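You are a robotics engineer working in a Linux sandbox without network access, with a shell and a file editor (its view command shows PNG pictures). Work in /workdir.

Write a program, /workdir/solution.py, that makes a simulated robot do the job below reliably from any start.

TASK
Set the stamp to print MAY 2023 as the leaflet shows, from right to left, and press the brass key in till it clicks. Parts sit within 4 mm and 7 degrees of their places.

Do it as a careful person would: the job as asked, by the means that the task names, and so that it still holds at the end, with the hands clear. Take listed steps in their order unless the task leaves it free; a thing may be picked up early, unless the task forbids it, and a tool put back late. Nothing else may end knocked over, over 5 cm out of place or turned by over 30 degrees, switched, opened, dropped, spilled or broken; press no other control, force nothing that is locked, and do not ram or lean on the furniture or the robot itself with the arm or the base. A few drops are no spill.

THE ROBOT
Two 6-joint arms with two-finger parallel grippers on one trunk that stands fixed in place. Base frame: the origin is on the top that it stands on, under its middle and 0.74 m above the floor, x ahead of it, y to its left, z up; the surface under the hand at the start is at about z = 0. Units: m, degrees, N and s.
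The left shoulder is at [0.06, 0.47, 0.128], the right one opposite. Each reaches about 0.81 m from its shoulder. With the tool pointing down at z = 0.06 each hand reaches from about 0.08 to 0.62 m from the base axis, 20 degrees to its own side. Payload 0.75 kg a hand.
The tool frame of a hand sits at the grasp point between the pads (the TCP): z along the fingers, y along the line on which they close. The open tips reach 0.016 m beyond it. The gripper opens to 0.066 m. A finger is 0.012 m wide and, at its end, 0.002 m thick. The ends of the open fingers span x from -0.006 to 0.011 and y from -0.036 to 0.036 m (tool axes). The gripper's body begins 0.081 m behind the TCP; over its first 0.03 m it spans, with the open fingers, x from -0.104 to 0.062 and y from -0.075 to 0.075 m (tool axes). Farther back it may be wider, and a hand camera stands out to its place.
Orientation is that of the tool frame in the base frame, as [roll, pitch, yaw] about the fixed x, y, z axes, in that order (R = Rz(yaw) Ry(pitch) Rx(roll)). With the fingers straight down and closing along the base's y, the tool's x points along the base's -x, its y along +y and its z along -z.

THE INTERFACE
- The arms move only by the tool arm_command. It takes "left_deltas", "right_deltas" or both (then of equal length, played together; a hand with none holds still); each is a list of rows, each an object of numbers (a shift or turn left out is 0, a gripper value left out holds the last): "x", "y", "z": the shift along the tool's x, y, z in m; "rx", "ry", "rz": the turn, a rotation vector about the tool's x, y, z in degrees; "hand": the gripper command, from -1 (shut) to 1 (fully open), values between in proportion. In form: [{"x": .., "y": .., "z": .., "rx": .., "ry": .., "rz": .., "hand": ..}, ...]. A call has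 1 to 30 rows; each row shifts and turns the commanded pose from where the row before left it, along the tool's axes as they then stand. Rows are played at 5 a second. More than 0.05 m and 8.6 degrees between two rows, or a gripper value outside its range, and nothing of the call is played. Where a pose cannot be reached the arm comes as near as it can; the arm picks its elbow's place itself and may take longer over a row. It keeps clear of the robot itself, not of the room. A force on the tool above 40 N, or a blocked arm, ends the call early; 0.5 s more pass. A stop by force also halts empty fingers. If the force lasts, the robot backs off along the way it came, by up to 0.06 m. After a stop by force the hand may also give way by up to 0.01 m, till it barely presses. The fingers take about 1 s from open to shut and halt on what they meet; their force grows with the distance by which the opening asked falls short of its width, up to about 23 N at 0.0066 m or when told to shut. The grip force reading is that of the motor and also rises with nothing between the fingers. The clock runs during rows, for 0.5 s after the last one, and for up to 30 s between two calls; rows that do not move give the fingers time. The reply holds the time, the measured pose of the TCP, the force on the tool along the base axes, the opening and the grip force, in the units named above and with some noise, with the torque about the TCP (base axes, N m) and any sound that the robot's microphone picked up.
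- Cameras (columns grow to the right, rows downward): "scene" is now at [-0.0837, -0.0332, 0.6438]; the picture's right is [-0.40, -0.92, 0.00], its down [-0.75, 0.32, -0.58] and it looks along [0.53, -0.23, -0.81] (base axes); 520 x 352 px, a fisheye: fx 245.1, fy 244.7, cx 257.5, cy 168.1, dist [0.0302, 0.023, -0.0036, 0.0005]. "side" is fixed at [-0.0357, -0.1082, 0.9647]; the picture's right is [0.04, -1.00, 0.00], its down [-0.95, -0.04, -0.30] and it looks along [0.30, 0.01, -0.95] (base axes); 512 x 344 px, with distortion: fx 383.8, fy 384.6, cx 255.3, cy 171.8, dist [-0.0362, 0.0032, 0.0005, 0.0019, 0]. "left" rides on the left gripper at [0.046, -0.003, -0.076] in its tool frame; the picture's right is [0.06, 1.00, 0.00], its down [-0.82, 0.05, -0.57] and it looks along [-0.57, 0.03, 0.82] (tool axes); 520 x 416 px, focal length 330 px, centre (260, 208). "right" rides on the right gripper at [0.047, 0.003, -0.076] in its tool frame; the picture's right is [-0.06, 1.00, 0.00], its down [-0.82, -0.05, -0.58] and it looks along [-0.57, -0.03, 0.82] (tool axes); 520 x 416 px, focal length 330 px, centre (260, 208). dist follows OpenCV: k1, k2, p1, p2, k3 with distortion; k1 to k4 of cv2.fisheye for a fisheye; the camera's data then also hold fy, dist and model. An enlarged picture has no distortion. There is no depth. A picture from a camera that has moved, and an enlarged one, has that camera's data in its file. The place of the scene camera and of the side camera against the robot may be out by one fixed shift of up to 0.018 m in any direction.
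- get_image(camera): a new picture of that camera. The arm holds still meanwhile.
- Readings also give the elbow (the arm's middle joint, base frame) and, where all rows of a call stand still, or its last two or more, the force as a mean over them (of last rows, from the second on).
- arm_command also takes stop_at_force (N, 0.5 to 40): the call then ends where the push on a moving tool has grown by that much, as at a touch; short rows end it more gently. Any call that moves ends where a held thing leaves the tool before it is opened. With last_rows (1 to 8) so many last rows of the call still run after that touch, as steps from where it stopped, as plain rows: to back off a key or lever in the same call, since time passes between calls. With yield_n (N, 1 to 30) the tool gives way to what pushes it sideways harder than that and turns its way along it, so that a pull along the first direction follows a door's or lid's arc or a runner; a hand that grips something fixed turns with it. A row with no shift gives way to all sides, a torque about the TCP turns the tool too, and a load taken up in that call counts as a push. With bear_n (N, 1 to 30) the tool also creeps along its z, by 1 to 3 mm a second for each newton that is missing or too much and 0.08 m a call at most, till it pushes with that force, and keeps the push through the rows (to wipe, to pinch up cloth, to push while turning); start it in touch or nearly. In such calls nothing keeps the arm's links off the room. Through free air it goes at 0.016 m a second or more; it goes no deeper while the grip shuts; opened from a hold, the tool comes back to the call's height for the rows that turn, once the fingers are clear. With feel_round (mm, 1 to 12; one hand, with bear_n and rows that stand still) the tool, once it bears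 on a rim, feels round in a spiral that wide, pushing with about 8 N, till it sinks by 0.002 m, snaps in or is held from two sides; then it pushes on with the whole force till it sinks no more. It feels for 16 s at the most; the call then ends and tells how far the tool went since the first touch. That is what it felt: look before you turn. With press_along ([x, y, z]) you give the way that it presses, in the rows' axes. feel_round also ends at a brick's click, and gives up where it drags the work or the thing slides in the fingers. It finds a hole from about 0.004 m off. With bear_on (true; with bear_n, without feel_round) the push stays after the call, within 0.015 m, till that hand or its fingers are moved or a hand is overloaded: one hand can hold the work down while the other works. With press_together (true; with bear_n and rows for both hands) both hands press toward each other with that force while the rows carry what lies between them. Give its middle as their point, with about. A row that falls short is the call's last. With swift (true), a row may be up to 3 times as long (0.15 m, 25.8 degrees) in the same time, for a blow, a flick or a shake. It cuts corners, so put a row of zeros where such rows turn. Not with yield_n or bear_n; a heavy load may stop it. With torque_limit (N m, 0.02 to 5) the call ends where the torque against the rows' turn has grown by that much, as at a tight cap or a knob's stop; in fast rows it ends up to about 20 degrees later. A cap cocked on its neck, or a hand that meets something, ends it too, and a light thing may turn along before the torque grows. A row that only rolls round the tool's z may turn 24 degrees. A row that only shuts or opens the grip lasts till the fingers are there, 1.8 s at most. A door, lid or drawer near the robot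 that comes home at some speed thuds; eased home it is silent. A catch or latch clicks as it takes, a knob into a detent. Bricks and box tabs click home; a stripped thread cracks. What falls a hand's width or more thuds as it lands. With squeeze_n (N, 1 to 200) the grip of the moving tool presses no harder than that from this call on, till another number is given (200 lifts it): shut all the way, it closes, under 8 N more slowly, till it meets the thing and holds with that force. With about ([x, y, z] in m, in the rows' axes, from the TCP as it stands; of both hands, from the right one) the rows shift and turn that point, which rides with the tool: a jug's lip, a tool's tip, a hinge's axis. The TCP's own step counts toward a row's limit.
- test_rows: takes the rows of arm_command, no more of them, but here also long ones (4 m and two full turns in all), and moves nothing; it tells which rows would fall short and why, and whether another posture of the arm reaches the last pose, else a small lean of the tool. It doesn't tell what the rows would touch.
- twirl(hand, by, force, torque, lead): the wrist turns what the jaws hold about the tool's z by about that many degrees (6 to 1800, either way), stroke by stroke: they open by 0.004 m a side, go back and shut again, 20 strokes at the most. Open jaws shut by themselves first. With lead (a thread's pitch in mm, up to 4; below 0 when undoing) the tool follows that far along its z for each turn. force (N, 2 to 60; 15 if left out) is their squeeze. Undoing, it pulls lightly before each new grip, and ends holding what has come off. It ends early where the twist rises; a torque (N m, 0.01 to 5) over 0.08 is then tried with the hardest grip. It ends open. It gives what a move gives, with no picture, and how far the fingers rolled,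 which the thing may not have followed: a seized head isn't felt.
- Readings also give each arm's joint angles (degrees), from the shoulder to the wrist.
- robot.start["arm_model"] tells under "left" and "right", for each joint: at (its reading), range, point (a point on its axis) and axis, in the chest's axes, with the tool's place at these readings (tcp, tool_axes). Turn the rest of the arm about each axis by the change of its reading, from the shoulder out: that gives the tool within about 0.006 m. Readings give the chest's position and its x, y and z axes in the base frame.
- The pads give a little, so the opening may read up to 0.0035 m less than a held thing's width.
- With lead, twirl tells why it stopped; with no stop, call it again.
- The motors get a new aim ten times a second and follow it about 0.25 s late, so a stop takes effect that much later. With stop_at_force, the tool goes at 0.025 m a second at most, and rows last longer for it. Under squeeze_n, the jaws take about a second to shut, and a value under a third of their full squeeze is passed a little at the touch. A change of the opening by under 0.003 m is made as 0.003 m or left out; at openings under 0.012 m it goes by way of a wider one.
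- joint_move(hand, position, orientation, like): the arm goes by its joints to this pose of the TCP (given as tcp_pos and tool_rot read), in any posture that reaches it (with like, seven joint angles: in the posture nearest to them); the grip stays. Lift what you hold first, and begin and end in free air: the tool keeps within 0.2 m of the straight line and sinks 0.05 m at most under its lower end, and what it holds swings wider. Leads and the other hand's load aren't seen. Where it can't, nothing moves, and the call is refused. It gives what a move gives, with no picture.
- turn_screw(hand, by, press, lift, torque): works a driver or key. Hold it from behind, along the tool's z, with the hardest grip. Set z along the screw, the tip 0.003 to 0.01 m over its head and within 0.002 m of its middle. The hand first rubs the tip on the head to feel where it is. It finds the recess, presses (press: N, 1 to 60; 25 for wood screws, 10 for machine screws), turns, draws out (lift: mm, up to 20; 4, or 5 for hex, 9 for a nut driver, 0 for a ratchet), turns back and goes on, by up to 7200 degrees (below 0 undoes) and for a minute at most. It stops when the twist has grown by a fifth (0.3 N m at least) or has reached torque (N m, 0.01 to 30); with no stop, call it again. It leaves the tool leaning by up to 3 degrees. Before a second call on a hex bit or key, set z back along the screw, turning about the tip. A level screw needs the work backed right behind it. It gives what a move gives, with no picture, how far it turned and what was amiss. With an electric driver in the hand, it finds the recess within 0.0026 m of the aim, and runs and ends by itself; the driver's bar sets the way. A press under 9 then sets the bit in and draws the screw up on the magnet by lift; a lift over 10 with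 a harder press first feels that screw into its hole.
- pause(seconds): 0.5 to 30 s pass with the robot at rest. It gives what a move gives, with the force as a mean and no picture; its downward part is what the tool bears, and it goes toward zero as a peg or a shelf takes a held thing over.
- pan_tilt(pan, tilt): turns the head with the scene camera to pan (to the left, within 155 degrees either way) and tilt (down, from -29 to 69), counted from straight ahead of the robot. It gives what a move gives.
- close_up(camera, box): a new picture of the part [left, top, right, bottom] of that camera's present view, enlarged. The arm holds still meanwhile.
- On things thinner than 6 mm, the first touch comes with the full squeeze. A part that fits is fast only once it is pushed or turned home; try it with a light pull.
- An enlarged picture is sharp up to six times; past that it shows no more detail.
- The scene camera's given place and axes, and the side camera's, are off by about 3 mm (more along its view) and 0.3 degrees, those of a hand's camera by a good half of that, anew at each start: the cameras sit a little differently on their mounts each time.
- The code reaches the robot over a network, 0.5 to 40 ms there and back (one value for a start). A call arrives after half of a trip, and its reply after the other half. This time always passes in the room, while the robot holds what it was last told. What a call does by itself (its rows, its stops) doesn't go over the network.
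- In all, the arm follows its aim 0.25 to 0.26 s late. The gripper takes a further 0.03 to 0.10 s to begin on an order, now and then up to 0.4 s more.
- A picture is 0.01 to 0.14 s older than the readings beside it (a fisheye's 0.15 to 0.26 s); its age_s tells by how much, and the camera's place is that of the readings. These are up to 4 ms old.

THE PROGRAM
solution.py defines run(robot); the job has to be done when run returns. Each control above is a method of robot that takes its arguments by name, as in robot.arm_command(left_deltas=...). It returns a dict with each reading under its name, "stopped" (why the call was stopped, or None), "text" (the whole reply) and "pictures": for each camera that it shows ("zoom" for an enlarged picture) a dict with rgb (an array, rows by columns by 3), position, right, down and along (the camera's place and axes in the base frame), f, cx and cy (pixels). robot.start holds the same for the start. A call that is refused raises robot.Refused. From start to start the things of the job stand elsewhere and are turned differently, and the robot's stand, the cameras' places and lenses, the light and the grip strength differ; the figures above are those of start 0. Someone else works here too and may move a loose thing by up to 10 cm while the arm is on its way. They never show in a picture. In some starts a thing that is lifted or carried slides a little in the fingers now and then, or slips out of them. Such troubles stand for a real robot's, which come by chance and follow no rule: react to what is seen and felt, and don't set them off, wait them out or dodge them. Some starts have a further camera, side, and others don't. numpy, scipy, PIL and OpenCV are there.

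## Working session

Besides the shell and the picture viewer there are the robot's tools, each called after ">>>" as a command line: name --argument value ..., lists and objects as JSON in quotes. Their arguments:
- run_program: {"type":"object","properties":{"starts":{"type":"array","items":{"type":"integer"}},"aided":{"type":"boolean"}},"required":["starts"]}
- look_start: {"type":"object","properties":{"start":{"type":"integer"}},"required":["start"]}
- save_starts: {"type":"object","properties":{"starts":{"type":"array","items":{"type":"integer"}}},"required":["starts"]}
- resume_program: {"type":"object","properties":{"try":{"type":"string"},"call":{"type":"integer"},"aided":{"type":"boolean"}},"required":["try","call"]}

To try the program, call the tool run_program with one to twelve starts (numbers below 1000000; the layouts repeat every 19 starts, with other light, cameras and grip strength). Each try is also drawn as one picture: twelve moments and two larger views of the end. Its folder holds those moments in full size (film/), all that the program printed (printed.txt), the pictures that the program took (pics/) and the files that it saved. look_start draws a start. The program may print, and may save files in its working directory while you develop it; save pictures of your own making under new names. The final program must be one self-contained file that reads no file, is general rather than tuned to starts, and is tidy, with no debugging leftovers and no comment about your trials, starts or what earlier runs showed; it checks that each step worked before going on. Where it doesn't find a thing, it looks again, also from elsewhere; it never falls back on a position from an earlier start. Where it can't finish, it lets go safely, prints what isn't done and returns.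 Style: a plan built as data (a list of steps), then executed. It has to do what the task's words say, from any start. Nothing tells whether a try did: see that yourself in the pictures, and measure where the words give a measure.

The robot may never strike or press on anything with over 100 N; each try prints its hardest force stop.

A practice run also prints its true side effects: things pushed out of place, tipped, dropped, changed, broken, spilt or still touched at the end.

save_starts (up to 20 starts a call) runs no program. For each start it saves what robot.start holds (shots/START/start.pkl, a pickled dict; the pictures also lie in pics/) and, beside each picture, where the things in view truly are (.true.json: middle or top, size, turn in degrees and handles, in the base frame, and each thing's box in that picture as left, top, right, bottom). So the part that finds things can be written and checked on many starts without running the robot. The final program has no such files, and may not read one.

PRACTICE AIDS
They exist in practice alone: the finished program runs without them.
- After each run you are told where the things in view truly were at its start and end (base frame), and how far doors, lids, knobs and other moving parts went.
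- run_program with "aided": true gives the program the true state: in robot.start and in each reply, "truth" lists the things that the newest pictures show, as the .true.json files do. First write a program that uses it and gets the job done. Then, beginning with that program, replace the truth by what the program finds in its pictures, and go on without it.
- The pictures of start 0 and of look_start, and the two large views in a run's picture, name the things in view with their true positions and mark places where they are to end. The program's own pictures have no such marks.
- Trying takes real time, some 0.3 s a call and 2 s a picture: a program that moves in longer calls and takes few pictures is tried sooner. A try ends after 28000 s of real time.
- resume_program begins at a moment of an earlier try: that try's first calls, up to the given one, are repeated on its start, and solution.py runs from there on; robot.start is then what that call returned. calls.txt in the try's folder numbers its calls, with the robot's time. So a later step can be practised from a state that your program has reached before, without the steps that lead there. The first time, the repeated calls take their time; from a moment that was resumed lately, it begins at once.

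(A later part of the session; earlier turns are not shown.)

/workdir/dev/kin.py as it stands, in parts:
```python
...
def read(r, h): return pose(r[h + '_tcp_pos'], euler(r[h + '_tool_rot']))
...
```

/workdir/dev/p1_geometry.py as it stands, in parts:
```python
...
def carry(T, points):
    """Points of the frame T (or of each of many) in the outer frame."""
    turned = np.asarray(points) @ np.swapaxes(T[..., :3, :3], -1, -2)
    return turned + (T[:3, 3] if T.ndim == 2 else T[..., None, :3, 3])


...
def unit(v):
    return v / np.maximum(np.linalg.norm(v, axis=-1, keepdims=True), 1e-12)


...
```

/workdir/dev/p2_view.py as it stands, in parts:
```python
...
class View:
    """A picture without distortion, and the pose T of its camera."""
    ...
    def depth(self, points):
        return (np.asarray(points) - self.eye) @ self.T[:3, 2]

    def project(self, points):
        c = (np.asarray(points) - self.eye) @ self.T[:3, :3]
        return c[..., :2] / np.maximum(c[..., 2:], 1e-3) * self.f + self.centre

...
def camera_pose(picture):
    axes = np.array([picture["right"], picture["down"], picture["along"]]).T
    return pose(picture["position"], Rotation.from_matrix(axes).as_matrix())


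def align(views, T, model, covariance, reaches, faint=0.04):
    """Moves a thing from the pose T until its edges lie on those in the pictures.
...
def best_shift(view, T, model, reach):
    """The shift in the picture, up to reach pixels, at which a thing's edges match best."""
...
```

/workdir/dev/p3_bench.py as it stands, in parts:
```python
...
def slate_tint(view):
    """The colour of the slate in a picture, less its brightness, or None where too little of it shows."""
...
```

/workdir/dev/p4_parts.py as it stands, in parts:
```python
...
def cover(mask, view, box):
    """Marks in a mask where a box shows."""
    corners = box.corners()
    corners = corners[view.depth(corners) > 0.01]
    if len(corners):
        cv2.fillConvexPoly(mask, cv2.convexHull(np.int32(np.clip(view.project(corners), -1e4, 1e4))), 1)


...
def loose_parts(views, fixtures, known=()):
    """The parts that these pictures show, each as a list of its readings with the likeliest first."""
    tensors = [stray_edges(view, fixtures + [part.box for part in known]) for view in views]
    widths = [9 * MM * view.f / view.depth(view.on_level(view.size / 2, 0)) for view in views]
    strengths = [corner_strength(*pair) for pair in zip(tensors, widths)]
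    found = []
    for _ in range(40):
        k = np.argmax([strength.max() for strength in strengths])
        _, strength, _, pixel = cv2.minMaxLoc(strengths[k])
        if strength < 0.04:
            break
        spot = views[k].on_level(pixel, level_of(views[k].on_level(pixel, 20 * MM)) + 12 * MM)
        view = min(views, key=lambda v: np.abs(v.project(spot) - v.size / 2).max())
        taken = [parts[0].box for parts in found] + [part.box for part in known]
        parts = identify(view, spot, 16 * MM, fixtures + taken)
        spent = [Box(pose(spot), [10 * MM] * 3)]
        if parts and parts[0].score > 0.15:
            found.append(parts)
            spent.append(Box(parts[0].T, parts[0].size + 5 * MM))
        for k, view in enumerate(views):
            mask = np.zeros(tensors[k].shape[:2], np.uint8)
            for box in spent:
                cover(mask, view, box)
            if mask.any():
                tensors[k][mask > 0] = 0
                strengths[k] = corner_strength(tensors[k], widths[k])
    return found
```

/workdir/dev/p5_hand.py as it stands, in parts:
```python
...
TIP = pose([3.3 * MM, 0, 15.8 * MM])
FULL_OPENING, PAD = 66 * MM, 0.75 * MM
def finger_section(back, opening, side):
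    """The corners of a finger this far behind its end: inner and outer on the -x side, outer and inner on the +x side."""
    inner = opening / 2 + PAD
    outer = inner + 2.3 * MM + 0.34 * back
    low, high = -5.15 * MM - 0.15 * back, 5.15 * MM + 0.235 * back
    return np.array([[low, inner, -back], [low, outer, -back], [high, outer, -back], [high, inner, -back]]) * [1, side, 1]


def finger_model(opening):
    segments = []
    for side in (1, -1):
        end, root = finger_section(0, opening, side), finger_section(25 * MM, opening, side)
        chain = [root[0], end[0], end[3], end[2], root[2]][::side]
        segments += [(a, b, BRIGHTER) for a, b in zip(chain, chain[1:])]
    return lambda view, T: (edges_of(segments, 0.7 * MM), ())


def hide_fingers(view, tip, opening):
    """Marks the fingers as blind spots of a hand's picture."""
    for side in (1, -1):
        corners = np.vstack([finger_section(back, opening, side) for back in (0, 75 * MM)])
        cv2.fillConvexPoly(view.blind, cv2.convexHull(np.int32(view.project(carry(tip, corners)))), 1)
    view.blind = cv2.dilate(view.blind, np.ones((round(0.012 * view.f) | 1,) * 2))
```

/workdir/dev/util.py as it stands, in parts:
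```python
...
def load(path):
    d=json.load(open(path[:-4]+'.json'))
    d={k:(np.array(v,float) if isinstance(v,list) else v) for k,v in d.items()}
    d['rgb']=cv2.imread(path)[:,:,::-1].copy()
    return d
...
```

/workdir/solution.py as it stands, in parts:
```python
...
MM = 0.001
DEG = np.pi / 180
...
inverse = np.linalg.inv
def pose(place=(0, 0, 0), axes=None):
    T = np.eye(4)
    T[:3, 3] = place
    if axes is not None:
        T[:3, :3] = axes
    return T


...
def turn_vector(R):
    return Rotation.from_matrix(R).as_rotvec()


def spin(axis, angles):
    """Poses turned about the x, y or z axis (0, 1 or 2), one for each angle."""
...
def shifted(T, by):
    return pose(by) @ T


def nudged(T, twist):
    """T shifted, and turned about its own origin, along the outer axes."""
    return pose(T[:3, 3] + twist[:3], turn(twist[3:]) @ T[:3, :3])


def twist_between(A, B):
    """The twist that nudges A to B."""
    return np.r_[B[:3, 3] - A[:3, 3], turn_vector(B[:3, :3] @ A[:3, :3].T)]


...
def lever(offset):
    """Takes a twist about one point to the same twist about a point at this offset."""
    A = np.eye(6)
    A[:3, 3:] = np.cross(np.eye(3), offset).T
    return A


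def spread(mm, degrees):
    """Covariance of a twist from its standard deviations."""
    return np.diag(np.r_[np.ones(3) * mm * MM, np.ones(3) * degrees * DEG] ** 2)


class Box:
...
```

View /workdir/pics/a.png

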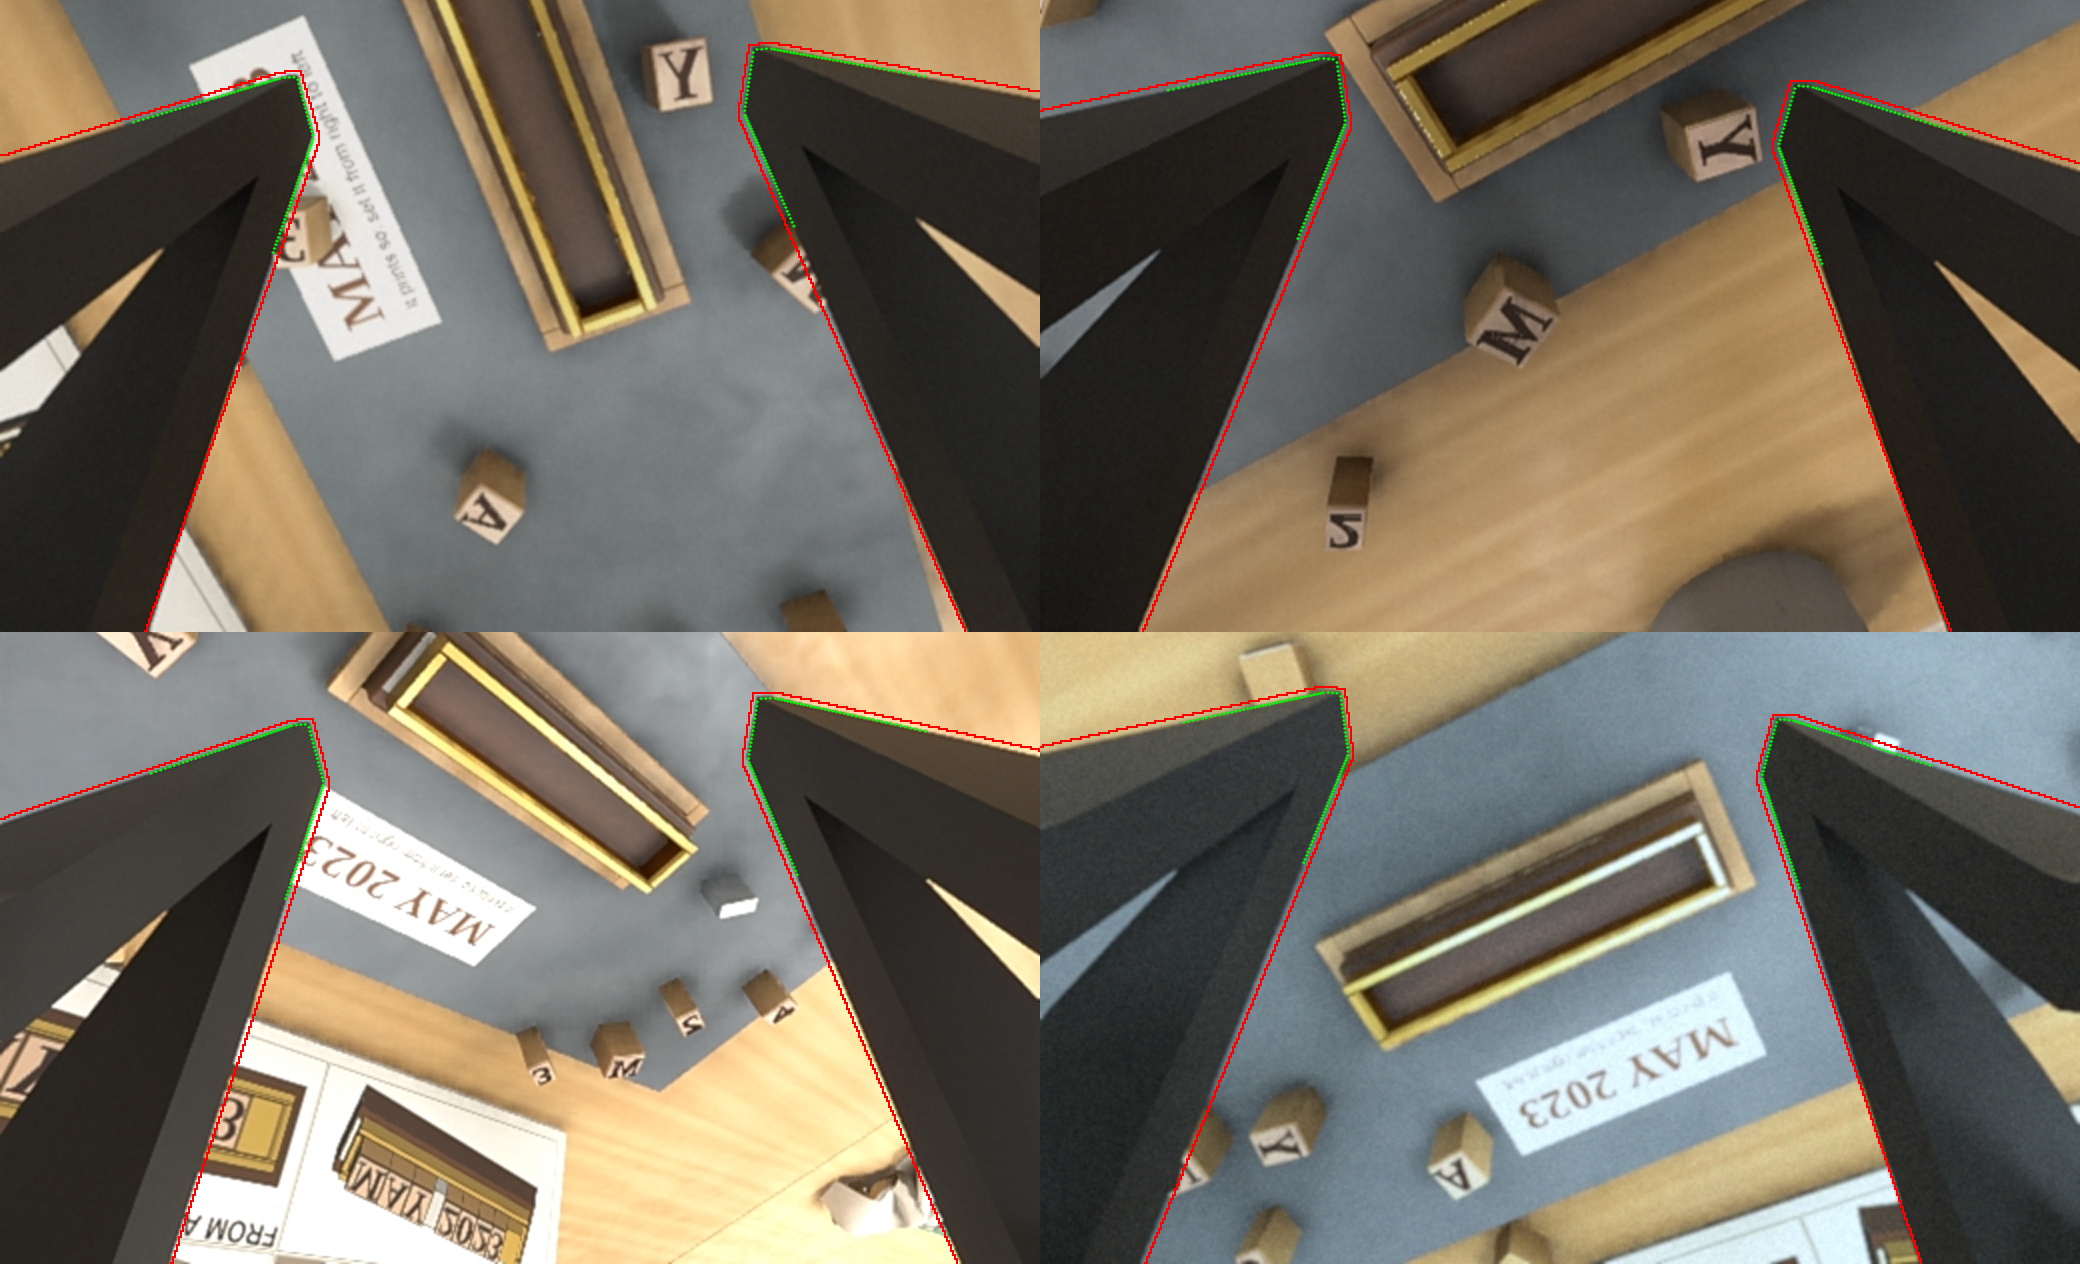

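```bash
cd /workdir/dev
python3 - <<'E'
import pickle,numpy as np
st=pickle.load(open('/workdir/shots/0/start.pkl','rb'))
for k,v in st['arm_model']['right'].items(): print(k,np.array(v).tolist())
print(st['text'][:1500])
E
cat ../runs/012_start4/printed.txt | cut -c1-220 | head -30
```

```text
at [39.99, 5.0, 0.0, 83.0, 0.01, 92.65, 39.86]
range [[-175.0, 175.0], [-104.0, 70.0], [0.0, 0.0], [2.0, 178.0], [-175.0, 175.0], [-105.0, 126.0], [-175.0, 175.0]]
point [[0.06, -0.47, -0.048], [0.06, -0.47, 0.0], [0.06, -0.47, 0.0], [0.1255, -0.4151, 0.2937], [0.2786, -0.2866, 0.3007], [0.3552, -0.2224, 0.3042], [0.3542, -0.2231, 0.1994]]
axis [[0.0, 0.0, 1.0], [-0.6427, 0.7661, 0.0], [0.0, 0.0, 0.0], [-0.6427, 0.7661, 0.0], [0.7657, 0.6423, 0.0349], [-0.6427, 0.7661, 0.0003], [-0.0089, -0.0071, -0.9999]]
slides [False, False, False, False, False, False, False]
tcp [0.3535, -0.2238, 0.1044]
tool_axes [[-1.0, -0.0015, 0.0081], [-0.0015, 1.0, -0.0071], [-0.0081, -0.0071, -0.9999]]
t: 0.0
left_tcp_pos: [0.3373, 0.1084, 0.2314]
left_tool_rot: [179.4, -0.4, 179.9]
left_contact_force: [0.0, -0.6, 0.0]
left_moment: [-0.02, 0.02, 0.01]
left_opening: 0.066
left_grasp_force: 0.1
left_joint angles: [52.5, 20.6, 0.0, 61.1, 0.0, 99.1, 52.4]
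left_elbow: [0.1581, 0.3418, 0.388]
right_tcp_pos: [0.3535, -0.2239, 0.2324]
right_tool_rot: [-179.6, -0.5, -179.9]
right_contact_force: [0.5, 1.0, -0.8]
right_moment: [0.02, -0.02, 0.02]
right_opening: 0.066
right_grasp_force: 0.0
right_joint angles: [40.0, 5.0, 0.0, 83.0, 0.0, 92.7, 39.9]
right_elbow: [0.125, -0.4151, 0.4221]
chest position: [-0.0, -0.0001, 0.1281]
chest axes: [[1.0, 0.0, 0.0], [0.0, 1.0, 0.0], [0.0, 0.0, 1.0]]
head pan, tilt: [-23.5, 54.4]
```

```bash
cd /workdir/dev; python3 - <<'E'
s=open('p5_hand.py').read()
s=s.replace('''def finger_model(opening):''','''def finger_points(opening, backs):
    """Points along the edges of both fingers, these many mm behind their ends."""
    sections = [finger_section(back * MM, opening, side) for back in backs for side in (1, -1)]
    return np.vstack(sections + [section[1:3].mean(0) for section in sections])


# The lowest edges of the gripper's body, of its camera and of the wrist.
BODY = np.vstack([finger_points(34 * MM, (42, 58, 75)),
                  [(x * MM, y * MM, z * MM) for x, z, half in ((-36, -97, 75), (36, -97, 75), (-72, -97, 24), (-107, -97, 24),
                                                               (-107, -135, 24), (60, -92, 14), (66, -125, 14))
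                   for y in np.linspace(-half, half, half // 12 + 1)]])


def finger_model(opening):''')
open('p5_hand.py','w').write(s)
E
cat > p6_arm.py <<'E'


# ---------------------------------------------------------------- the arms

JOINT_LOW = np.array([-75.6, -60, 8, -110, 12, -173]) * DEG
JOINT_HIGH = np.array([75.6, 80, 160, 110, 123, 173]) * DEG
SAG = np.array([0, 1.15, 0.25, 0, 0, 0]) * DEG      # how far the joints hang below their command
# What the readings may be out by: the six joints, the shoulder's pose and the camera's pose on the hand.
FIRST_DOUBT = np.diag(np.r_[[2.5 * DEG] * 6, np.array([12, 12, 3]) * MM, [0.5 * DEG] * 3, [2 * MM] * 3, [0.25 * DEG] * 3] ** 2)
WOBBLE = spread(0.4, 0.1)
Sighting = namedtuple("Sighting", "joints camera weight")


class Arm:
    """One arm in the bench frame. Each picture of its camera refines the model of its readings' errors."""

    def __init__(self, robot, side):
        self.robot, self.side = robot, side
        model = robot.start["arm_model"][side]
        points = np.vstack([np.array(model["point"])[1::2], model["tcp"]])
        self.shoulder = pose(points[0] + robot.start["chest position"])
        self.links = np.linalg.norm(np.diff(points, axis=0), axis=1)
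        self.note(robot.start)
        self.aim, self.grip = self.joints, 1.0
        self.mounts = [inverse(self.chain(self.joints)) @ camera_pose(robot.start["pictures"][side])]
        self.fingers = inverse(self.mounts[0]) @ TIP
        self.base, self.fix = np.eye(4), np.eye(4)
        self.errors, self.doubt, self.sightings, self.tint = np.zeros(18), FIRST_DOUBT, [], None

    # Kinematics

    def chain(self, joints):
        """The tool's pose from the shoulder."""
        q = np.moveaxis(joints, -1, 0)
        upper, fore, hand = (pose(length * Z) for length in self.links)
        return spin(2, q[0]) @ spin(1, q[1]) @ upper @ spin(1, q[2]) @ fore @ spin(2, q[3]) @ spin(1, q[4]) @ spin(2, q[5]) @ hand

    def solve(self, T):
        """The joints, elbow up, that give the tool this pose from the shoulder."""
        upper, fore, hand = self.links
        x, y, z = np.moveaxis(T[..., :3, 3] - hand * T[..., :3, 2], -1, 0)
        elbow = np.arccos(np.clip((x * x + y * y + z * z - upper ** 2 - fore ** 2) / (2 * upper * fore), -1, 1))
        waist = np.arctan2(y, x)
        lift = np.arctan2(np.hypot(x, y), z) - np.arctan2(fore * np.sin(elbow), upper + fore * np.cos(elbow))
        W = spin(1, -lift - elbow) @ spin(2, -waist) @ T
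        return np.stack([waist, lift, elbow, np.arctan2(W[..., 1, 2], W[..., 0, 2]),
                         np.arccos(np.clip(W[..., 2, 2], -1, 1)), np.arctan2(W[..., 2, 1], -W[..., 2, 0])], -1)

    @property
    def mount(self):
        first = self.mounts[0]
        return nudged(first, np.mean([twist_between(first, mount) for mount in self.mounts], 0))

    def ends(self, errors):
        """The true poses of the shoulder on the bench and of the camera on the hand."""
        return nudged(self.base @ self.shoulder, errors[6:12]), nudged(self.mounts[0], errors[12:])

    def camera_at(self, joints, errors):
        root, mount = self.ends(errors)
        return root @ self.chain(joints + errors[:6]) @ mount

    def tip_at(self, joints):
        return self.fix @ self.camera_at(joints, self.errors) @ self.fingers

    def joints_for(self, tips):
        root, mount = self.ends(self.errors)
        return self.solve(inverse(self.fix @ root) @ tips @ inverse(mount @ self.fingers)) - self.errors[:6]

    def joint_room(self, tips):
        """How far the joints stay from their limits at these poses."""
        joints = self.joints_for(tips)
        return np.minimum(joints - JOINT_LOW, JOINT_HIGH - joints).min(-1)

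    @property
    def tip(self):
        return self.tip_at(self.joints)

    # Calibration

    def bench_seen(self, joints, cameras):
        """Where the model puts the bench for each true camera pose, as twists, and their slopes by the errors."""
        twists = []
        for errors in self.errors + np.vstack([np.zeros(18), 1e-5 * np.eye(18)]):
            T = self.camera_at(joints, errors) @ inverse(cameras)
            twists.append(np.c_[T[:, :3, 3], turn_vector(T[:, :3, :3])])
        return twists[0], np.stack(twists[1:] - twists[0], -1) / 1e-5

    def calibrate(self):
        joints, cameras, weights = map(np.array, zip(*self.sightings))
        prior = inverse(FIRST_DOUBT)
        for _ in range(3):
            twists, slopes = self.bench_seen(joints, cameras)
            pull = np.swapaxes(slopes, 1, 2) @ weights
            self.doubt = inverse(prior + (pull @ slopes).sum(0))
            self.errors = self.errors - self.doubt @ (prior @ self.errors + (pull @ twists[..., None]).sum(0)[:, 0])

    def see(self, screens=(), held=None):
        """A picture from the hand, placed by the edges of the bench. A held part is given in the tip frame."""
        picture = self.robot.get_image(camera=self.side)["pictures"][self.side]
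        self.mounts.append(inverse(self.chain(self.joints)) @ inverse(self.shoulder) @ camera_pose(picture))
        joints = self.solve(inverse(self.shoulder) @ camera_pose(picture) @ inverse(self.mount))
        view = View(picture, self.camera_at(joints, self.errors))
        if len(self.sightings) < 3 and self.opening > FULL_OPENING - MM:
            self.find_fingers(picture)
        hide_fingers(view, view.T @ self.fingers, self.opening)
        if held:
            cover(view.blind, view, Box(view.T @ self.fingers @ held.T, held.size + 6 * MM))
        slopes = self.bench_seen(joints[None], view.T[None])[1][0]
        wobble = lever(-view.eye) @ WOBBLE @ lever(-view.eye).T
        fit = locate_bench(view, slopes @ self.doubt @ slopes.T + wobble, screens)
        view.T = inverse(fit.T) @ view.T
        if fit.support > 0.4:
            self.sightings.append(Sighting(joints, view.T, fit.information @ inverse(np.eye(6) + wobble @ fit.information)))
            self.calibrate()
            self.fix = view.T @ inverse(self.camera_at(joints, self.errors))
        self.joints = joints
        if self.tint is None:
            self.tint = slate_tint(view)
        return self.finish(picture)

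    def finish(self, picture):
        view = View(picture, self.tip @ inverse(self.fingers))
        hide_fingers(view, self.tip, self.opening)
        if self.tint is not None:
            view.log -= self.tint
        return view

    def zoom(self, view, point, radius):
        """An enlargement of the picture just taken, round a point."""
        half = radius * view.f / view.depth(point)
        middle = np.clip(view.project(point), half, view.size - half)
        box = [int(edge) for edge in np.r_[middle - half, middle + half]]
        return self.finish(self.robot.close_up(camera=self.side, box=box)["pictures"]["zoom"])

    def find_fingers(self, picture):
        """Measures where the open fingers end, as seen from the camera."""
        view, model = View(picture, inverse(self.fingers)), finger_model(self.opening)
        shift = view.T[:3, :2] @ best_shift(view, np.eye(4), model, 16) * view.depth(np.zeros(3)) / view.f
        fit = align([view], pose(shift), model, spread(2.5, 0.15), [6, 4, 3, 2, 2])
        if fit.support > 0.8:
            self.fingers = self.fingers @ fit.T

    # Motion

    def note(self, reply):
        turned = Rotation.from_euler("xyz", reply[self.side + "_tool_rot"], degrees=True).as_matrix()
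        self.joints = self.solve(inverse(self.shoulder) @ pose(reply[self.side + "_tcp_pos"], turned))
        self.opening = reply[self.side + "_opening"]
        self.force = np.array(reply[self.side + "_contact_force"])
        self.reply = reply

    def rows(self, path):
        """The rows that take the command through these joint angles."""
        poses = self.chain(np.vstack([self.aim, path]))
        steps = inverse(poses[:-1]) @ poses[1:]
        values = np.c_[steps[:, :3, 3], turn_vector(steps[:, :3, :3]) / DEG]
        return [dict(zip(("x", "y", "z", "rx", "ry", "rz"), row)) for row in values.tolist()]

    def command(self, rows, **options):
        self.note(self.robot.arm_command(**{self.side + "_deltas": rows}, **options))
        return self.reply["stopped"]

    def go_by_joints(self, joints):
        T = self.shoulder @ self.chain(joints)
        angles = Rotation.from_matrix(T[:3, :3]).as_euler("xyz", degrees=True)
        self.note(self.robot.joint_move(hand=self.side, position=T[:3, 3].tolist(), orientation=angles.tolist()))
        self.aim = joints

    def park(self):
        place = [0.28, np.copysign(0.44, self.shoulder[1, 3]), 0.27]
        self.go_by_joints(self.solve(inverse(self.shoulder) @ pose(place) @ spin(1, np.pi)))
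E
cat > build.py <<'E'
import glob,sys
src=''.join(open(f).read() for f in sorted(glob.glob('/workdir/dev/p[0-9]_*.py')))
for f in sys.argv[1:]: src+='\n\n'+open('/workdir/dev/'+f).read()
open('/workdir/solution.py','w').write(src)
compile(src,'solution.py','exec')
E
cat > e7.py <<'E'
import pickle
def run(robot):
    rng=np.random.default_rng(5);log=[]
    L,a=Arm(robot,'left'),Arm(robot,'right');L.park();a.park()
    a.go_by_joints(a.joints_for(pose([.3,-.25,.15])@spin(1,np.pi)))
    n=0
    while n<900:
        near=n%3>0
        r=rng.uniform(.11,.26) if near else rng.uniform(.25,.65);ph=rng.uniform(.1,1.6)
        p=[.06+r*np.cos(ph),-.47+r*np.sin(ph),rng.choice([.004,.02,.09])]
        T=pose(p)@spin(2,rng.uniform(-np.pi,np.pi))@spin(1,np.pi+rng.uniform(-52,52)*DEG)
        if a.joint_room(T)<0: continue
        q=a.joints_for(T);n+=1
        up=a.joints_for(shifted(T,(.12-p[2])*Z))
        path=np.vstack([np.linspace(a.aim,(a.aim+up)/2,3)[1:],np.linspace((a.aim+up)/2,up,4)[1:],q])
        try: rep=robot.test_rows(right_deltas=a.rows(path))
        except robot.Refused as e: print(e);continue
        log.append((T,q,{k:v for k,v in rep.items() if k!='pictures'}))
    pickle.dump(log,open('log.pkl','wb'))
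E
sed -i 's/self.mounts = \[inverse(self.chain(self.joints)) @ camera_pose/self.mounts = [inverse(self.shoulder @ self.chain(self.joints)) @ camera_pose/; s/inverse(self.chain(self.joints)) @ inverse(self.shoulder) @ camera_pose(picture)/inverse(self.shoulder @ self.chain(self.joints)) @ camera_pose(picture)/' p6_arm.py; python3 build.py e7.py
```

```text
(no output)
```

>>> run_program --starts '[0]' --aided true

```text
start 0: the program ran to its end; ended at 8 s after 903 calls; force stops 0; side effects: none; picture: runs/017_start0/film.png
truly, at the start (base frame, m): letter m block middle [0.233, 0.006, 0.027], turned -63.0 degrees; letter a block middle [0.369, 0.053, 0.027], turned 33.0 degrees; letter y block middle [0.253, -0.071, 0.027], turned 169.0 degrees; blank spacer middle [0.456, -0.035, 0.005], turned -33.0 degrees; figure two block middle [0.428, 0.118, 0.027], turned -134.0 degrees; figure zero block middle [0.279, -0.386, 0.013], turned -94.0 degrees; figure two block middle [0.186, 0.097, 0.013], turned 53.0 degrees; figure three block middle [0.391, -0.068, 0.027], turned 161.0 degrees; locking key middle [0.451, -0.21, 0.007], turned -179.0 degrees; figure four block middle [0.33, 0.16, 0.027], turned -92.0 degrees; letter n block middle [0.33, -0.255, 0.027], turned -91.0 degrees; letter j block middle [0.39, -0.255, 0.027], turned -89.0 degrees; letter u block middle [0.27, 0.16, 0.027], turned -88.0 degrees; type holder middle [0.3, -0.075, 0.03], turned -90.0 degrees; typesetting slate middle [0.33, -0.075, 0.011], turned -90.0 degrees; stamp leaflet middle [0.605, -0.064, 0.133], turned -89.0 degrees
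truly, at the end (base frame, m): letter m block middle [0.233, 0.006, 0.027], turned -63.0 degrees; letter a block middle [0.369, 0.053, 0.027], turned 33.0 degrees; letter y block middle [0.253, -0.071, 0.027], turned 169.0 degrees; blank spacer middle [0.456, -0.035, 0.005], turned -33.0 degrees; figure two block middle [0.428, 0.118, 0.027], turned -134.0 degrees; figure zero block middle [0.279, -0.386, 0.013], turned -94.0 degrees; figure two block middle [0.186, 0.097, 0.013], turned 53.0 degrees; figure three block middle [0.391, -0.068, 0.027], turned 161.0 degrees; locking key middle [0.451, -0.21, 0.007], turned -179.0 degrees; letter n block middle [0.33, -0.255, 0.027], turned -91.0 degrees; letter j block middle [0.39, -0.255, 0.027], turned -89.0 degrees; type holder middle [0.3, -0.075, 0.03], turned -90.0 degrees; typesetting slate middle [0.33, -0.075, 0.011], turned -90.0 degrees; red ink pad lid middle [0.175, 0.597, 0.008], turned -73.0 degrees; ink pad block middle [0.26, 0.672, 0.013], turned -90.0 degrees; stamp leaflet middle [0.605, -0.064, 0.133], turned -89.0 degrees
```

```bash
cd /workdir/dev; cat > t2.py <<'E'
from lib import *
import re,collections
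log=pickle.load(open('../runs/017_start0/log.pkl','rb'))
C=collections.Counter(re.sub(r'-?[\d.]+','#',r['text'])[:230] for T,q,r in log)
for k,v in C.most_common(12): print(v,k)
ok=np.array(['every row is in reach' in r for T,q,r in log]);T=np.array([l[0] for l in log]);q=np.array([l[1] for l in log])
r=np.hypot(T[:,0,3]-.06,T[:,1,3]+.47)
im=np.full((500,1400,3),255,np.uint8)
P=carry(T,BODY);rb=np.hypot(P[...,0]-.06,P[...,1]+.47)
for i in range(len(T)):
    c=(0,160,0) if ok[i] else (0,0,255)
    w=T[i,:3,3]-.216*T[i,:3,2]
    cv2.circle(im,(int(r[i]*1000),int(np.hypot(w[0]-.06,w[1]+.47)*700)),3,c,-1)
    cv2.circle(im,(700+int(rb[i].min()*1000),int(q[i,2]/DEG*3)),3,c,-1)
cv2.imwrite('../pics/a.png',im)
for i in np.nonzero(~ok&(r>.25))[0][:15]: print(q[i]/DEG,T[i,:3,3],log[i][2]['text'][:100])
E
python3 t2.py
```

```text
726 every row is in reach
82 right hand would fall short: row # (row #: the arm would meet the robot's body; short by # m and # degrees; no clear posture reaches the last pose from here; it does with the tool turned by [#, #, #] degrees about the base axes)
77 right hand would fall short: row # (row #: the arm would meet the robot's body; short by # m and # degrees; no clear posture reaches the last pose from here)
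4 right hand would fall short: row #, # (row #: the arm would meet the robot's body; short by # m and # degrees; no clear posture reaches the last pose from here)
4 right hand would fall short: row #, # (row #: the arm would meet the robot's body; short by # m and # degrees; no clear posture reaches the last pose from here; it does with the tool turned by [#, #, #] degrees about the base axes
4 right hand would fall short: row # (row #: the arm would meet the robot's body; short by # m and # degrees; another posture of the arm reaches the last pose)
2 right hand would fall short: row # (row #: joint # at its end (# is at the shoulder); short by # m and # degrees; another posture of the arm reaches the last pose)
1 right hand would fall short: row #, #, # (row #: joint # at its end (# is at the shoulder); short by # m and # degrees; another posture of the arm reaches the last pose)
[  34.09   61.12   49.6    14.16  114.13 -161.75] [ 0.37 -0.21  0.02] right hand would fall short: row 5 (row 5: joint 5 at its end (1 is at the shoulder); short by 0.003
[  51.33   74.05   24.08    8.82  121.64 -166.53] [ 0.32 -0.1   0.  ] right hand would fall short: row 4, 5, 6 (row 4: joint 5 at its end (1 is at the shoulder); short by
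[ 24.99  -9.42 149.    49.69  16.67 110.35] [ 0.27 -0.32  0.02] right hand would fall short: row 6 (row 6: the arm would meet the robot's body; short by 0.028 m and
[ 12.11 -10.25 146.59  11.64  18.08 161.58] [ 0.3  -0.4   0.02] right hand would fall short: row 6 (row 6: the arm would meet the robot's body; short by 0.012 m and
[ 48.85  61.73  54.71   1.68 113.76   1.95] [ 0.3  -0.19  0.  ] right hand would fall short: row 5 (row 5: joint 5 at its end (1 is at the shoulder); short by 0.005
```

View /workdir/pics/a.png

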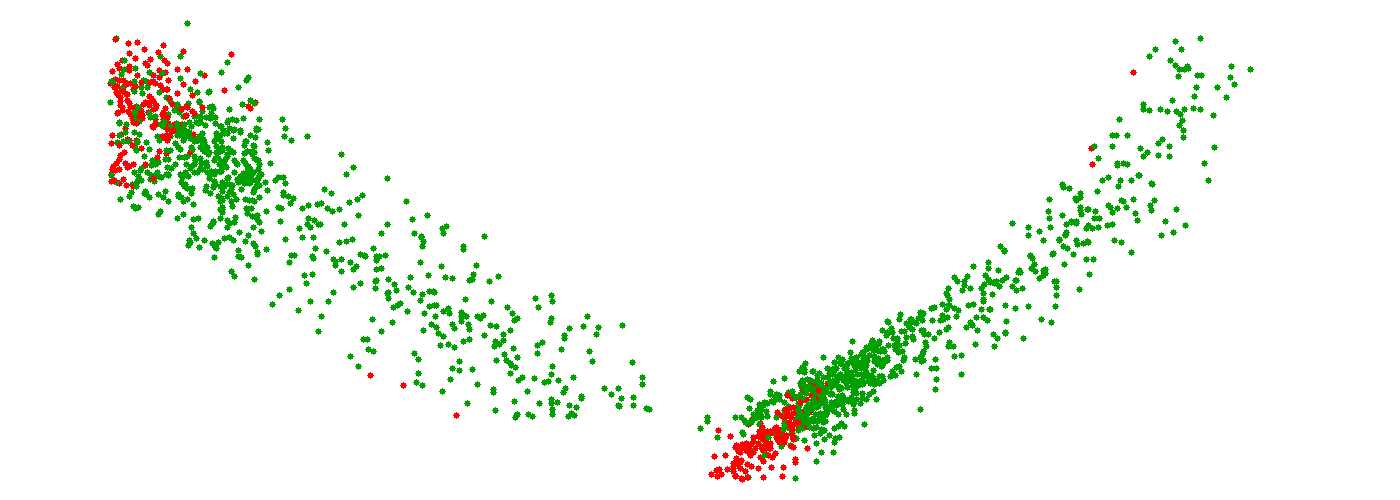

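```bash
cd /workdir/dev; cat > t2.py <<'E'
from lib import *
log=pickle.load(open('../runs/017_start0/log.pkl','rb'))
log=[l for l in log if 'at its end' not in l[2]['text']]
ok=np.array(['every row is in reach' in r for T,q,r in log]);T=np.array([l[0] for l in log]);q=np.array([l[1] for l in log])
Pf=np.vstack([finger_points(.066,(0,20,40)),BODY])
P=carry(T,Pf)-[.06,-.47,0];rb=np.hypot(P[...,0],P[...,1]);z=P[...,2]
res=[]
for shape in('cyl','box'):
  R=rb if shape=='cyl' else np.abs(P[...,:2]).max(-1)
  for r1 in np.arange(.08,.15,.005):
    for z1 in np.arange(.02,.09,.01):
      m1=np.maximum(rb-r1,z-z1) if shape=='cyl' else np.maximum(R-r1,z-z1)
      m1=m1.min(-1)
      for r2 in np.arange(.04,.13,.005):
        for z2 in (.1,.13,.16,.2,.3):
            m=np.minimum(m1,np.maximum(rb-r2,z-z2).min(-1))
            res.append((((m>0)&~ok).sum()*4+((m<=0)&ok).sum(),((m>0)&~ok).sum(),((m<=0)&ok).sum(),shape,round(r1,3),round(z1,3),round(r2,3),z2))
res.sort();print(*res[:6],sep='\n')
_,_,_,shape,r1,z1,r2,z2=res[0]
R=rb if shape=='cyl' else np.abs(P[...,:2]).max(-1)
m=np.minimum(np.maximum(R-r1,z-z1),np.maximum(rb-r2,z-z2))
for i in np.nonzero((m.min(-1)>0)&~ok)[0]: k=m[i].argmin();print(q[i]/DEG,round(m[i,k]*1e3),Pf[k]*1e3,P[i,k]*1e3,log[i][2]['text'][-150:-90])
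E
python3 t2.py
```

```text
(np.int64(57), np.int64(2), np.int64(49), 'cyl', np.float64(0.14), np.float64(0.06), np.float64(0.07), 0.13)
(np.int64(58), np.int64(1), np.int64(54), 'cyl', np.float64(0.14), np.float64(0.06), np.float64(0.07), 0.16)
(np.int64(59), np.int64(2), np.int64(51), 'cyl', np.float64(0.14), np.float64(0.06), np.float64(0.075), 0.13)
(np.int64(59), np.int64(6), np.int64(35), 'cyl', np.float64(0.125), np.float64(0.08), np.float64(0.065), 0.16)
(np.int64(59), np.int64(7), np.int64(31), 'cyl', np.float64(0.125), np.float64(0.08), np.float64(0.06), 0.16)
(np.int64(59), np.int64(7), np.int64(31), 'cyl', np.float64(0.125), np.float64(0.08), np.float64(0.07), 0.13)
[ -4.85 -25.61 149.26  41.56  81.75  50.27] 2 [-36. -75. -97.] [ 25.84  24.5  131.66] 3 m and 0.0 degrees; no clear posture reaches the last pose 
[  9.27 -16.34 148.81  29.64  39.55 100.01] 4 [-11.15 -49.65 -40.  ] [109.69  94.05  53.03] 014 m and 0.0 degrees; no clear posture reaches the last pos
```

```bash
cd /workdir/dev; cat > t2.py <<'E'
from lib import *
log=pickle.load(open('../runs/017_start0/log.pkl','rb'))
log=[l for l in log if 'at its end' not in l[2]['text']]
ok=np.array(['every row is in reach' in r for T,q,r in log]);T=np.array([l[0] for l in log]);q=np.array([l[1] for l in log])
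rng=np.random.default_rng(0)
for op in (.066,.03):
  Pf=np.vstack([finger_points(op,(0,20,40)),BODY])
  P=carry(T,Pf)-[.06,-.47,0];rb=np.hypot(P[...,0],P[...,1]);z=P[...,2]
  def marg(p):
    r1,z1,m1,r2,z2,m2=p
    a=np.hypot(np.maximum(rb-r1,0),np.maximum(z-z1,0))-m1
    b=np.hypot(np.maximum(rb-r2,0),np.maximum(z-z2,0))-m2
    return np.minimum(a,b).min(-1)
  def loss(p): return np.logaddexp(0,-marg(p)*np.where(ok,1,-1)/.003).sum()
  p=np.array([.1,.03,.02,.05,.12,.02]);l=loss(p)
  for i in range(3000):
    c=np.abs(p+rng.normal(size=6)*.006*(rng.random(6)<.5));k=loss(c)
    if k<l:p,l=c,k
  m=marg(p);print(op,p*1e3,l,((m>0)&~ok).sum(),((m<=0)&ok).sum(),np.sort(m[~ok])[-8:]*1e3,np.sort(m[ok])[:8]*1e3)
r=np.hypot(T[:,0,3]-.06,T[:,1,3]+.47)
for i in np.nonzero((r<.15)&(T[:,2,3]<.01))[0][:40]:
    u=unit((T[i,:3,3]-[.06,-.47,0])*[1,1,0]);print(ok[i],round(r[i]*1e3),'ang',round(np.arctan2(u[1],u[0])/DEG),'tool xyz radial',T[i,:3,:3].T@u)
E
python3 t2.py
```

```text
0.066 [93.7  47.88 28.6  29.04 94.41 39.8 ] 68.71270553031836 13 16 [ 5.26  6.87  7.22  7.28  7.54  8.68 10.58 12.49] [-8.06 -6.77 -6.45 -5.51 -5.46 -3.63 -2.9  -2.47]
0.03 [126.8   64.15   5.27  57.53 102.51  21.25] 87.6465298135947 12 24 [ 3.52  3.9   4.92  5.48  5.79  8.65  9.54 12.32] [-5.86 -5.27 -5.27 -5.27 -5.27 -5.27 -5.27 -5.27]
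False 123 ang 78 tool xyz radial [0.4  0.81 0.43]
False 143 ang 57 tool xyz radial [ 0.36  0.93 -0.09]
False 126 ang 71 tool xyz radial [-0.7  -0.71  0.02]
False 120 ang 37 tool xyz radial [-0.8   0.59 -0.08]
False 129 ang 24 tool xyz radial [-0.69 -0.56 -0.46]
False 128 ang 47 tool xyz radial [-0.08 -1.    0.02]
False 133 ang 68 tool xyz radial [-0.32  0.94 -0.11]
False 126 ang 50 tool xyz radial [ 0.87 -0.42 -0.26]
False 137 ang 49 tool xyz radial [ 0.31 -0.93 -0.18]
False 133 ang 41 tool xyz radial [-0.43 -0.82  0.37]
False 123 ang 59 tool xyz radial [ 0.58  0.8  -0.14]
False 122 ang 42 tool xyz radial [ 0.81 -0.56  0.19]
False 112 ang 70 tool xyz radial [-0.81  0.42 -0.41]
False 112 ang 12 tool xyz radial [-0.67 -0.49 -0.56]
False 128 ang 71 tool xyz radial [-0.74  0.66 -0.13]
False 111 ang 20 tool xyz radial [-0.71  0.33 -0.62]
False 142 ang 30 tool xyz radial [0.26 0.93 0.26]
False 127 ang 63 tool xyz radial [ 0.49 -0.69 -0.53]
False 129 ang 80 tool xyz radial [-0.43  0.87 -0.24]
False 124 ang 58 tool xyz radial [ 0.52 -0.69 -0.51]
False 136 ang 41 tool xyz radial [-0.72 -0.6   0.34]
True 147 ang 29 tool xyz radial [-0.93  0.25 -0.26]
False 131 ang 10 tool xyz radial [-0.87 -0.48  0.05]
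False 136 ang 49 tool xyz radial [-0.44 -0.75  0.5 ]
False 120 ang 33 tool xyz radial [ 0.3  -0.91 -0.29]
False 128 ang 33 tool xyz radial [-0.47  0.88 -0.06]
False 129 ang 14 tool xyz radial [-0.6  -0.72  0.34]
False 150 ang 61 tool xyz radial [-0.31 -0.94  0.15]
False 115 ang 23 tool xyz radial [-0.53 -0.63 -0.57]
True 135 ang 70 tool xyz radial [-0.92 -0.17 -0.34]
False 120 ang 61 tool xyz radial [ 0.81 -0.58 -0.11]
False 122 ang 50 tool xyz radial [ 0.61  0.79 -0.02]
False 120 ang 18 tool xyz radial [-0.36  0.92  0.14]
False 126 ang 35 tool xyz radial [-0.61  0.67 -0.43]
True 129 ang 28 tool xyz radial [-0.71 -0.08 -0.7 ]
False 124 ang 66 tool xyz radial [-0.39 -0.86  0.34]
False 148 ang 79 tool xyz radial [-0.43  0.9  -0.05]
False 146 ang 16 tool xyz radial [0.88 0.39 0.27]
False 141 ang 78 tool xyz radial [0.5  0.77 0.41]
False 136 ang 44 tool xyz radial [ 0.77 -0.63 -0.08]
```

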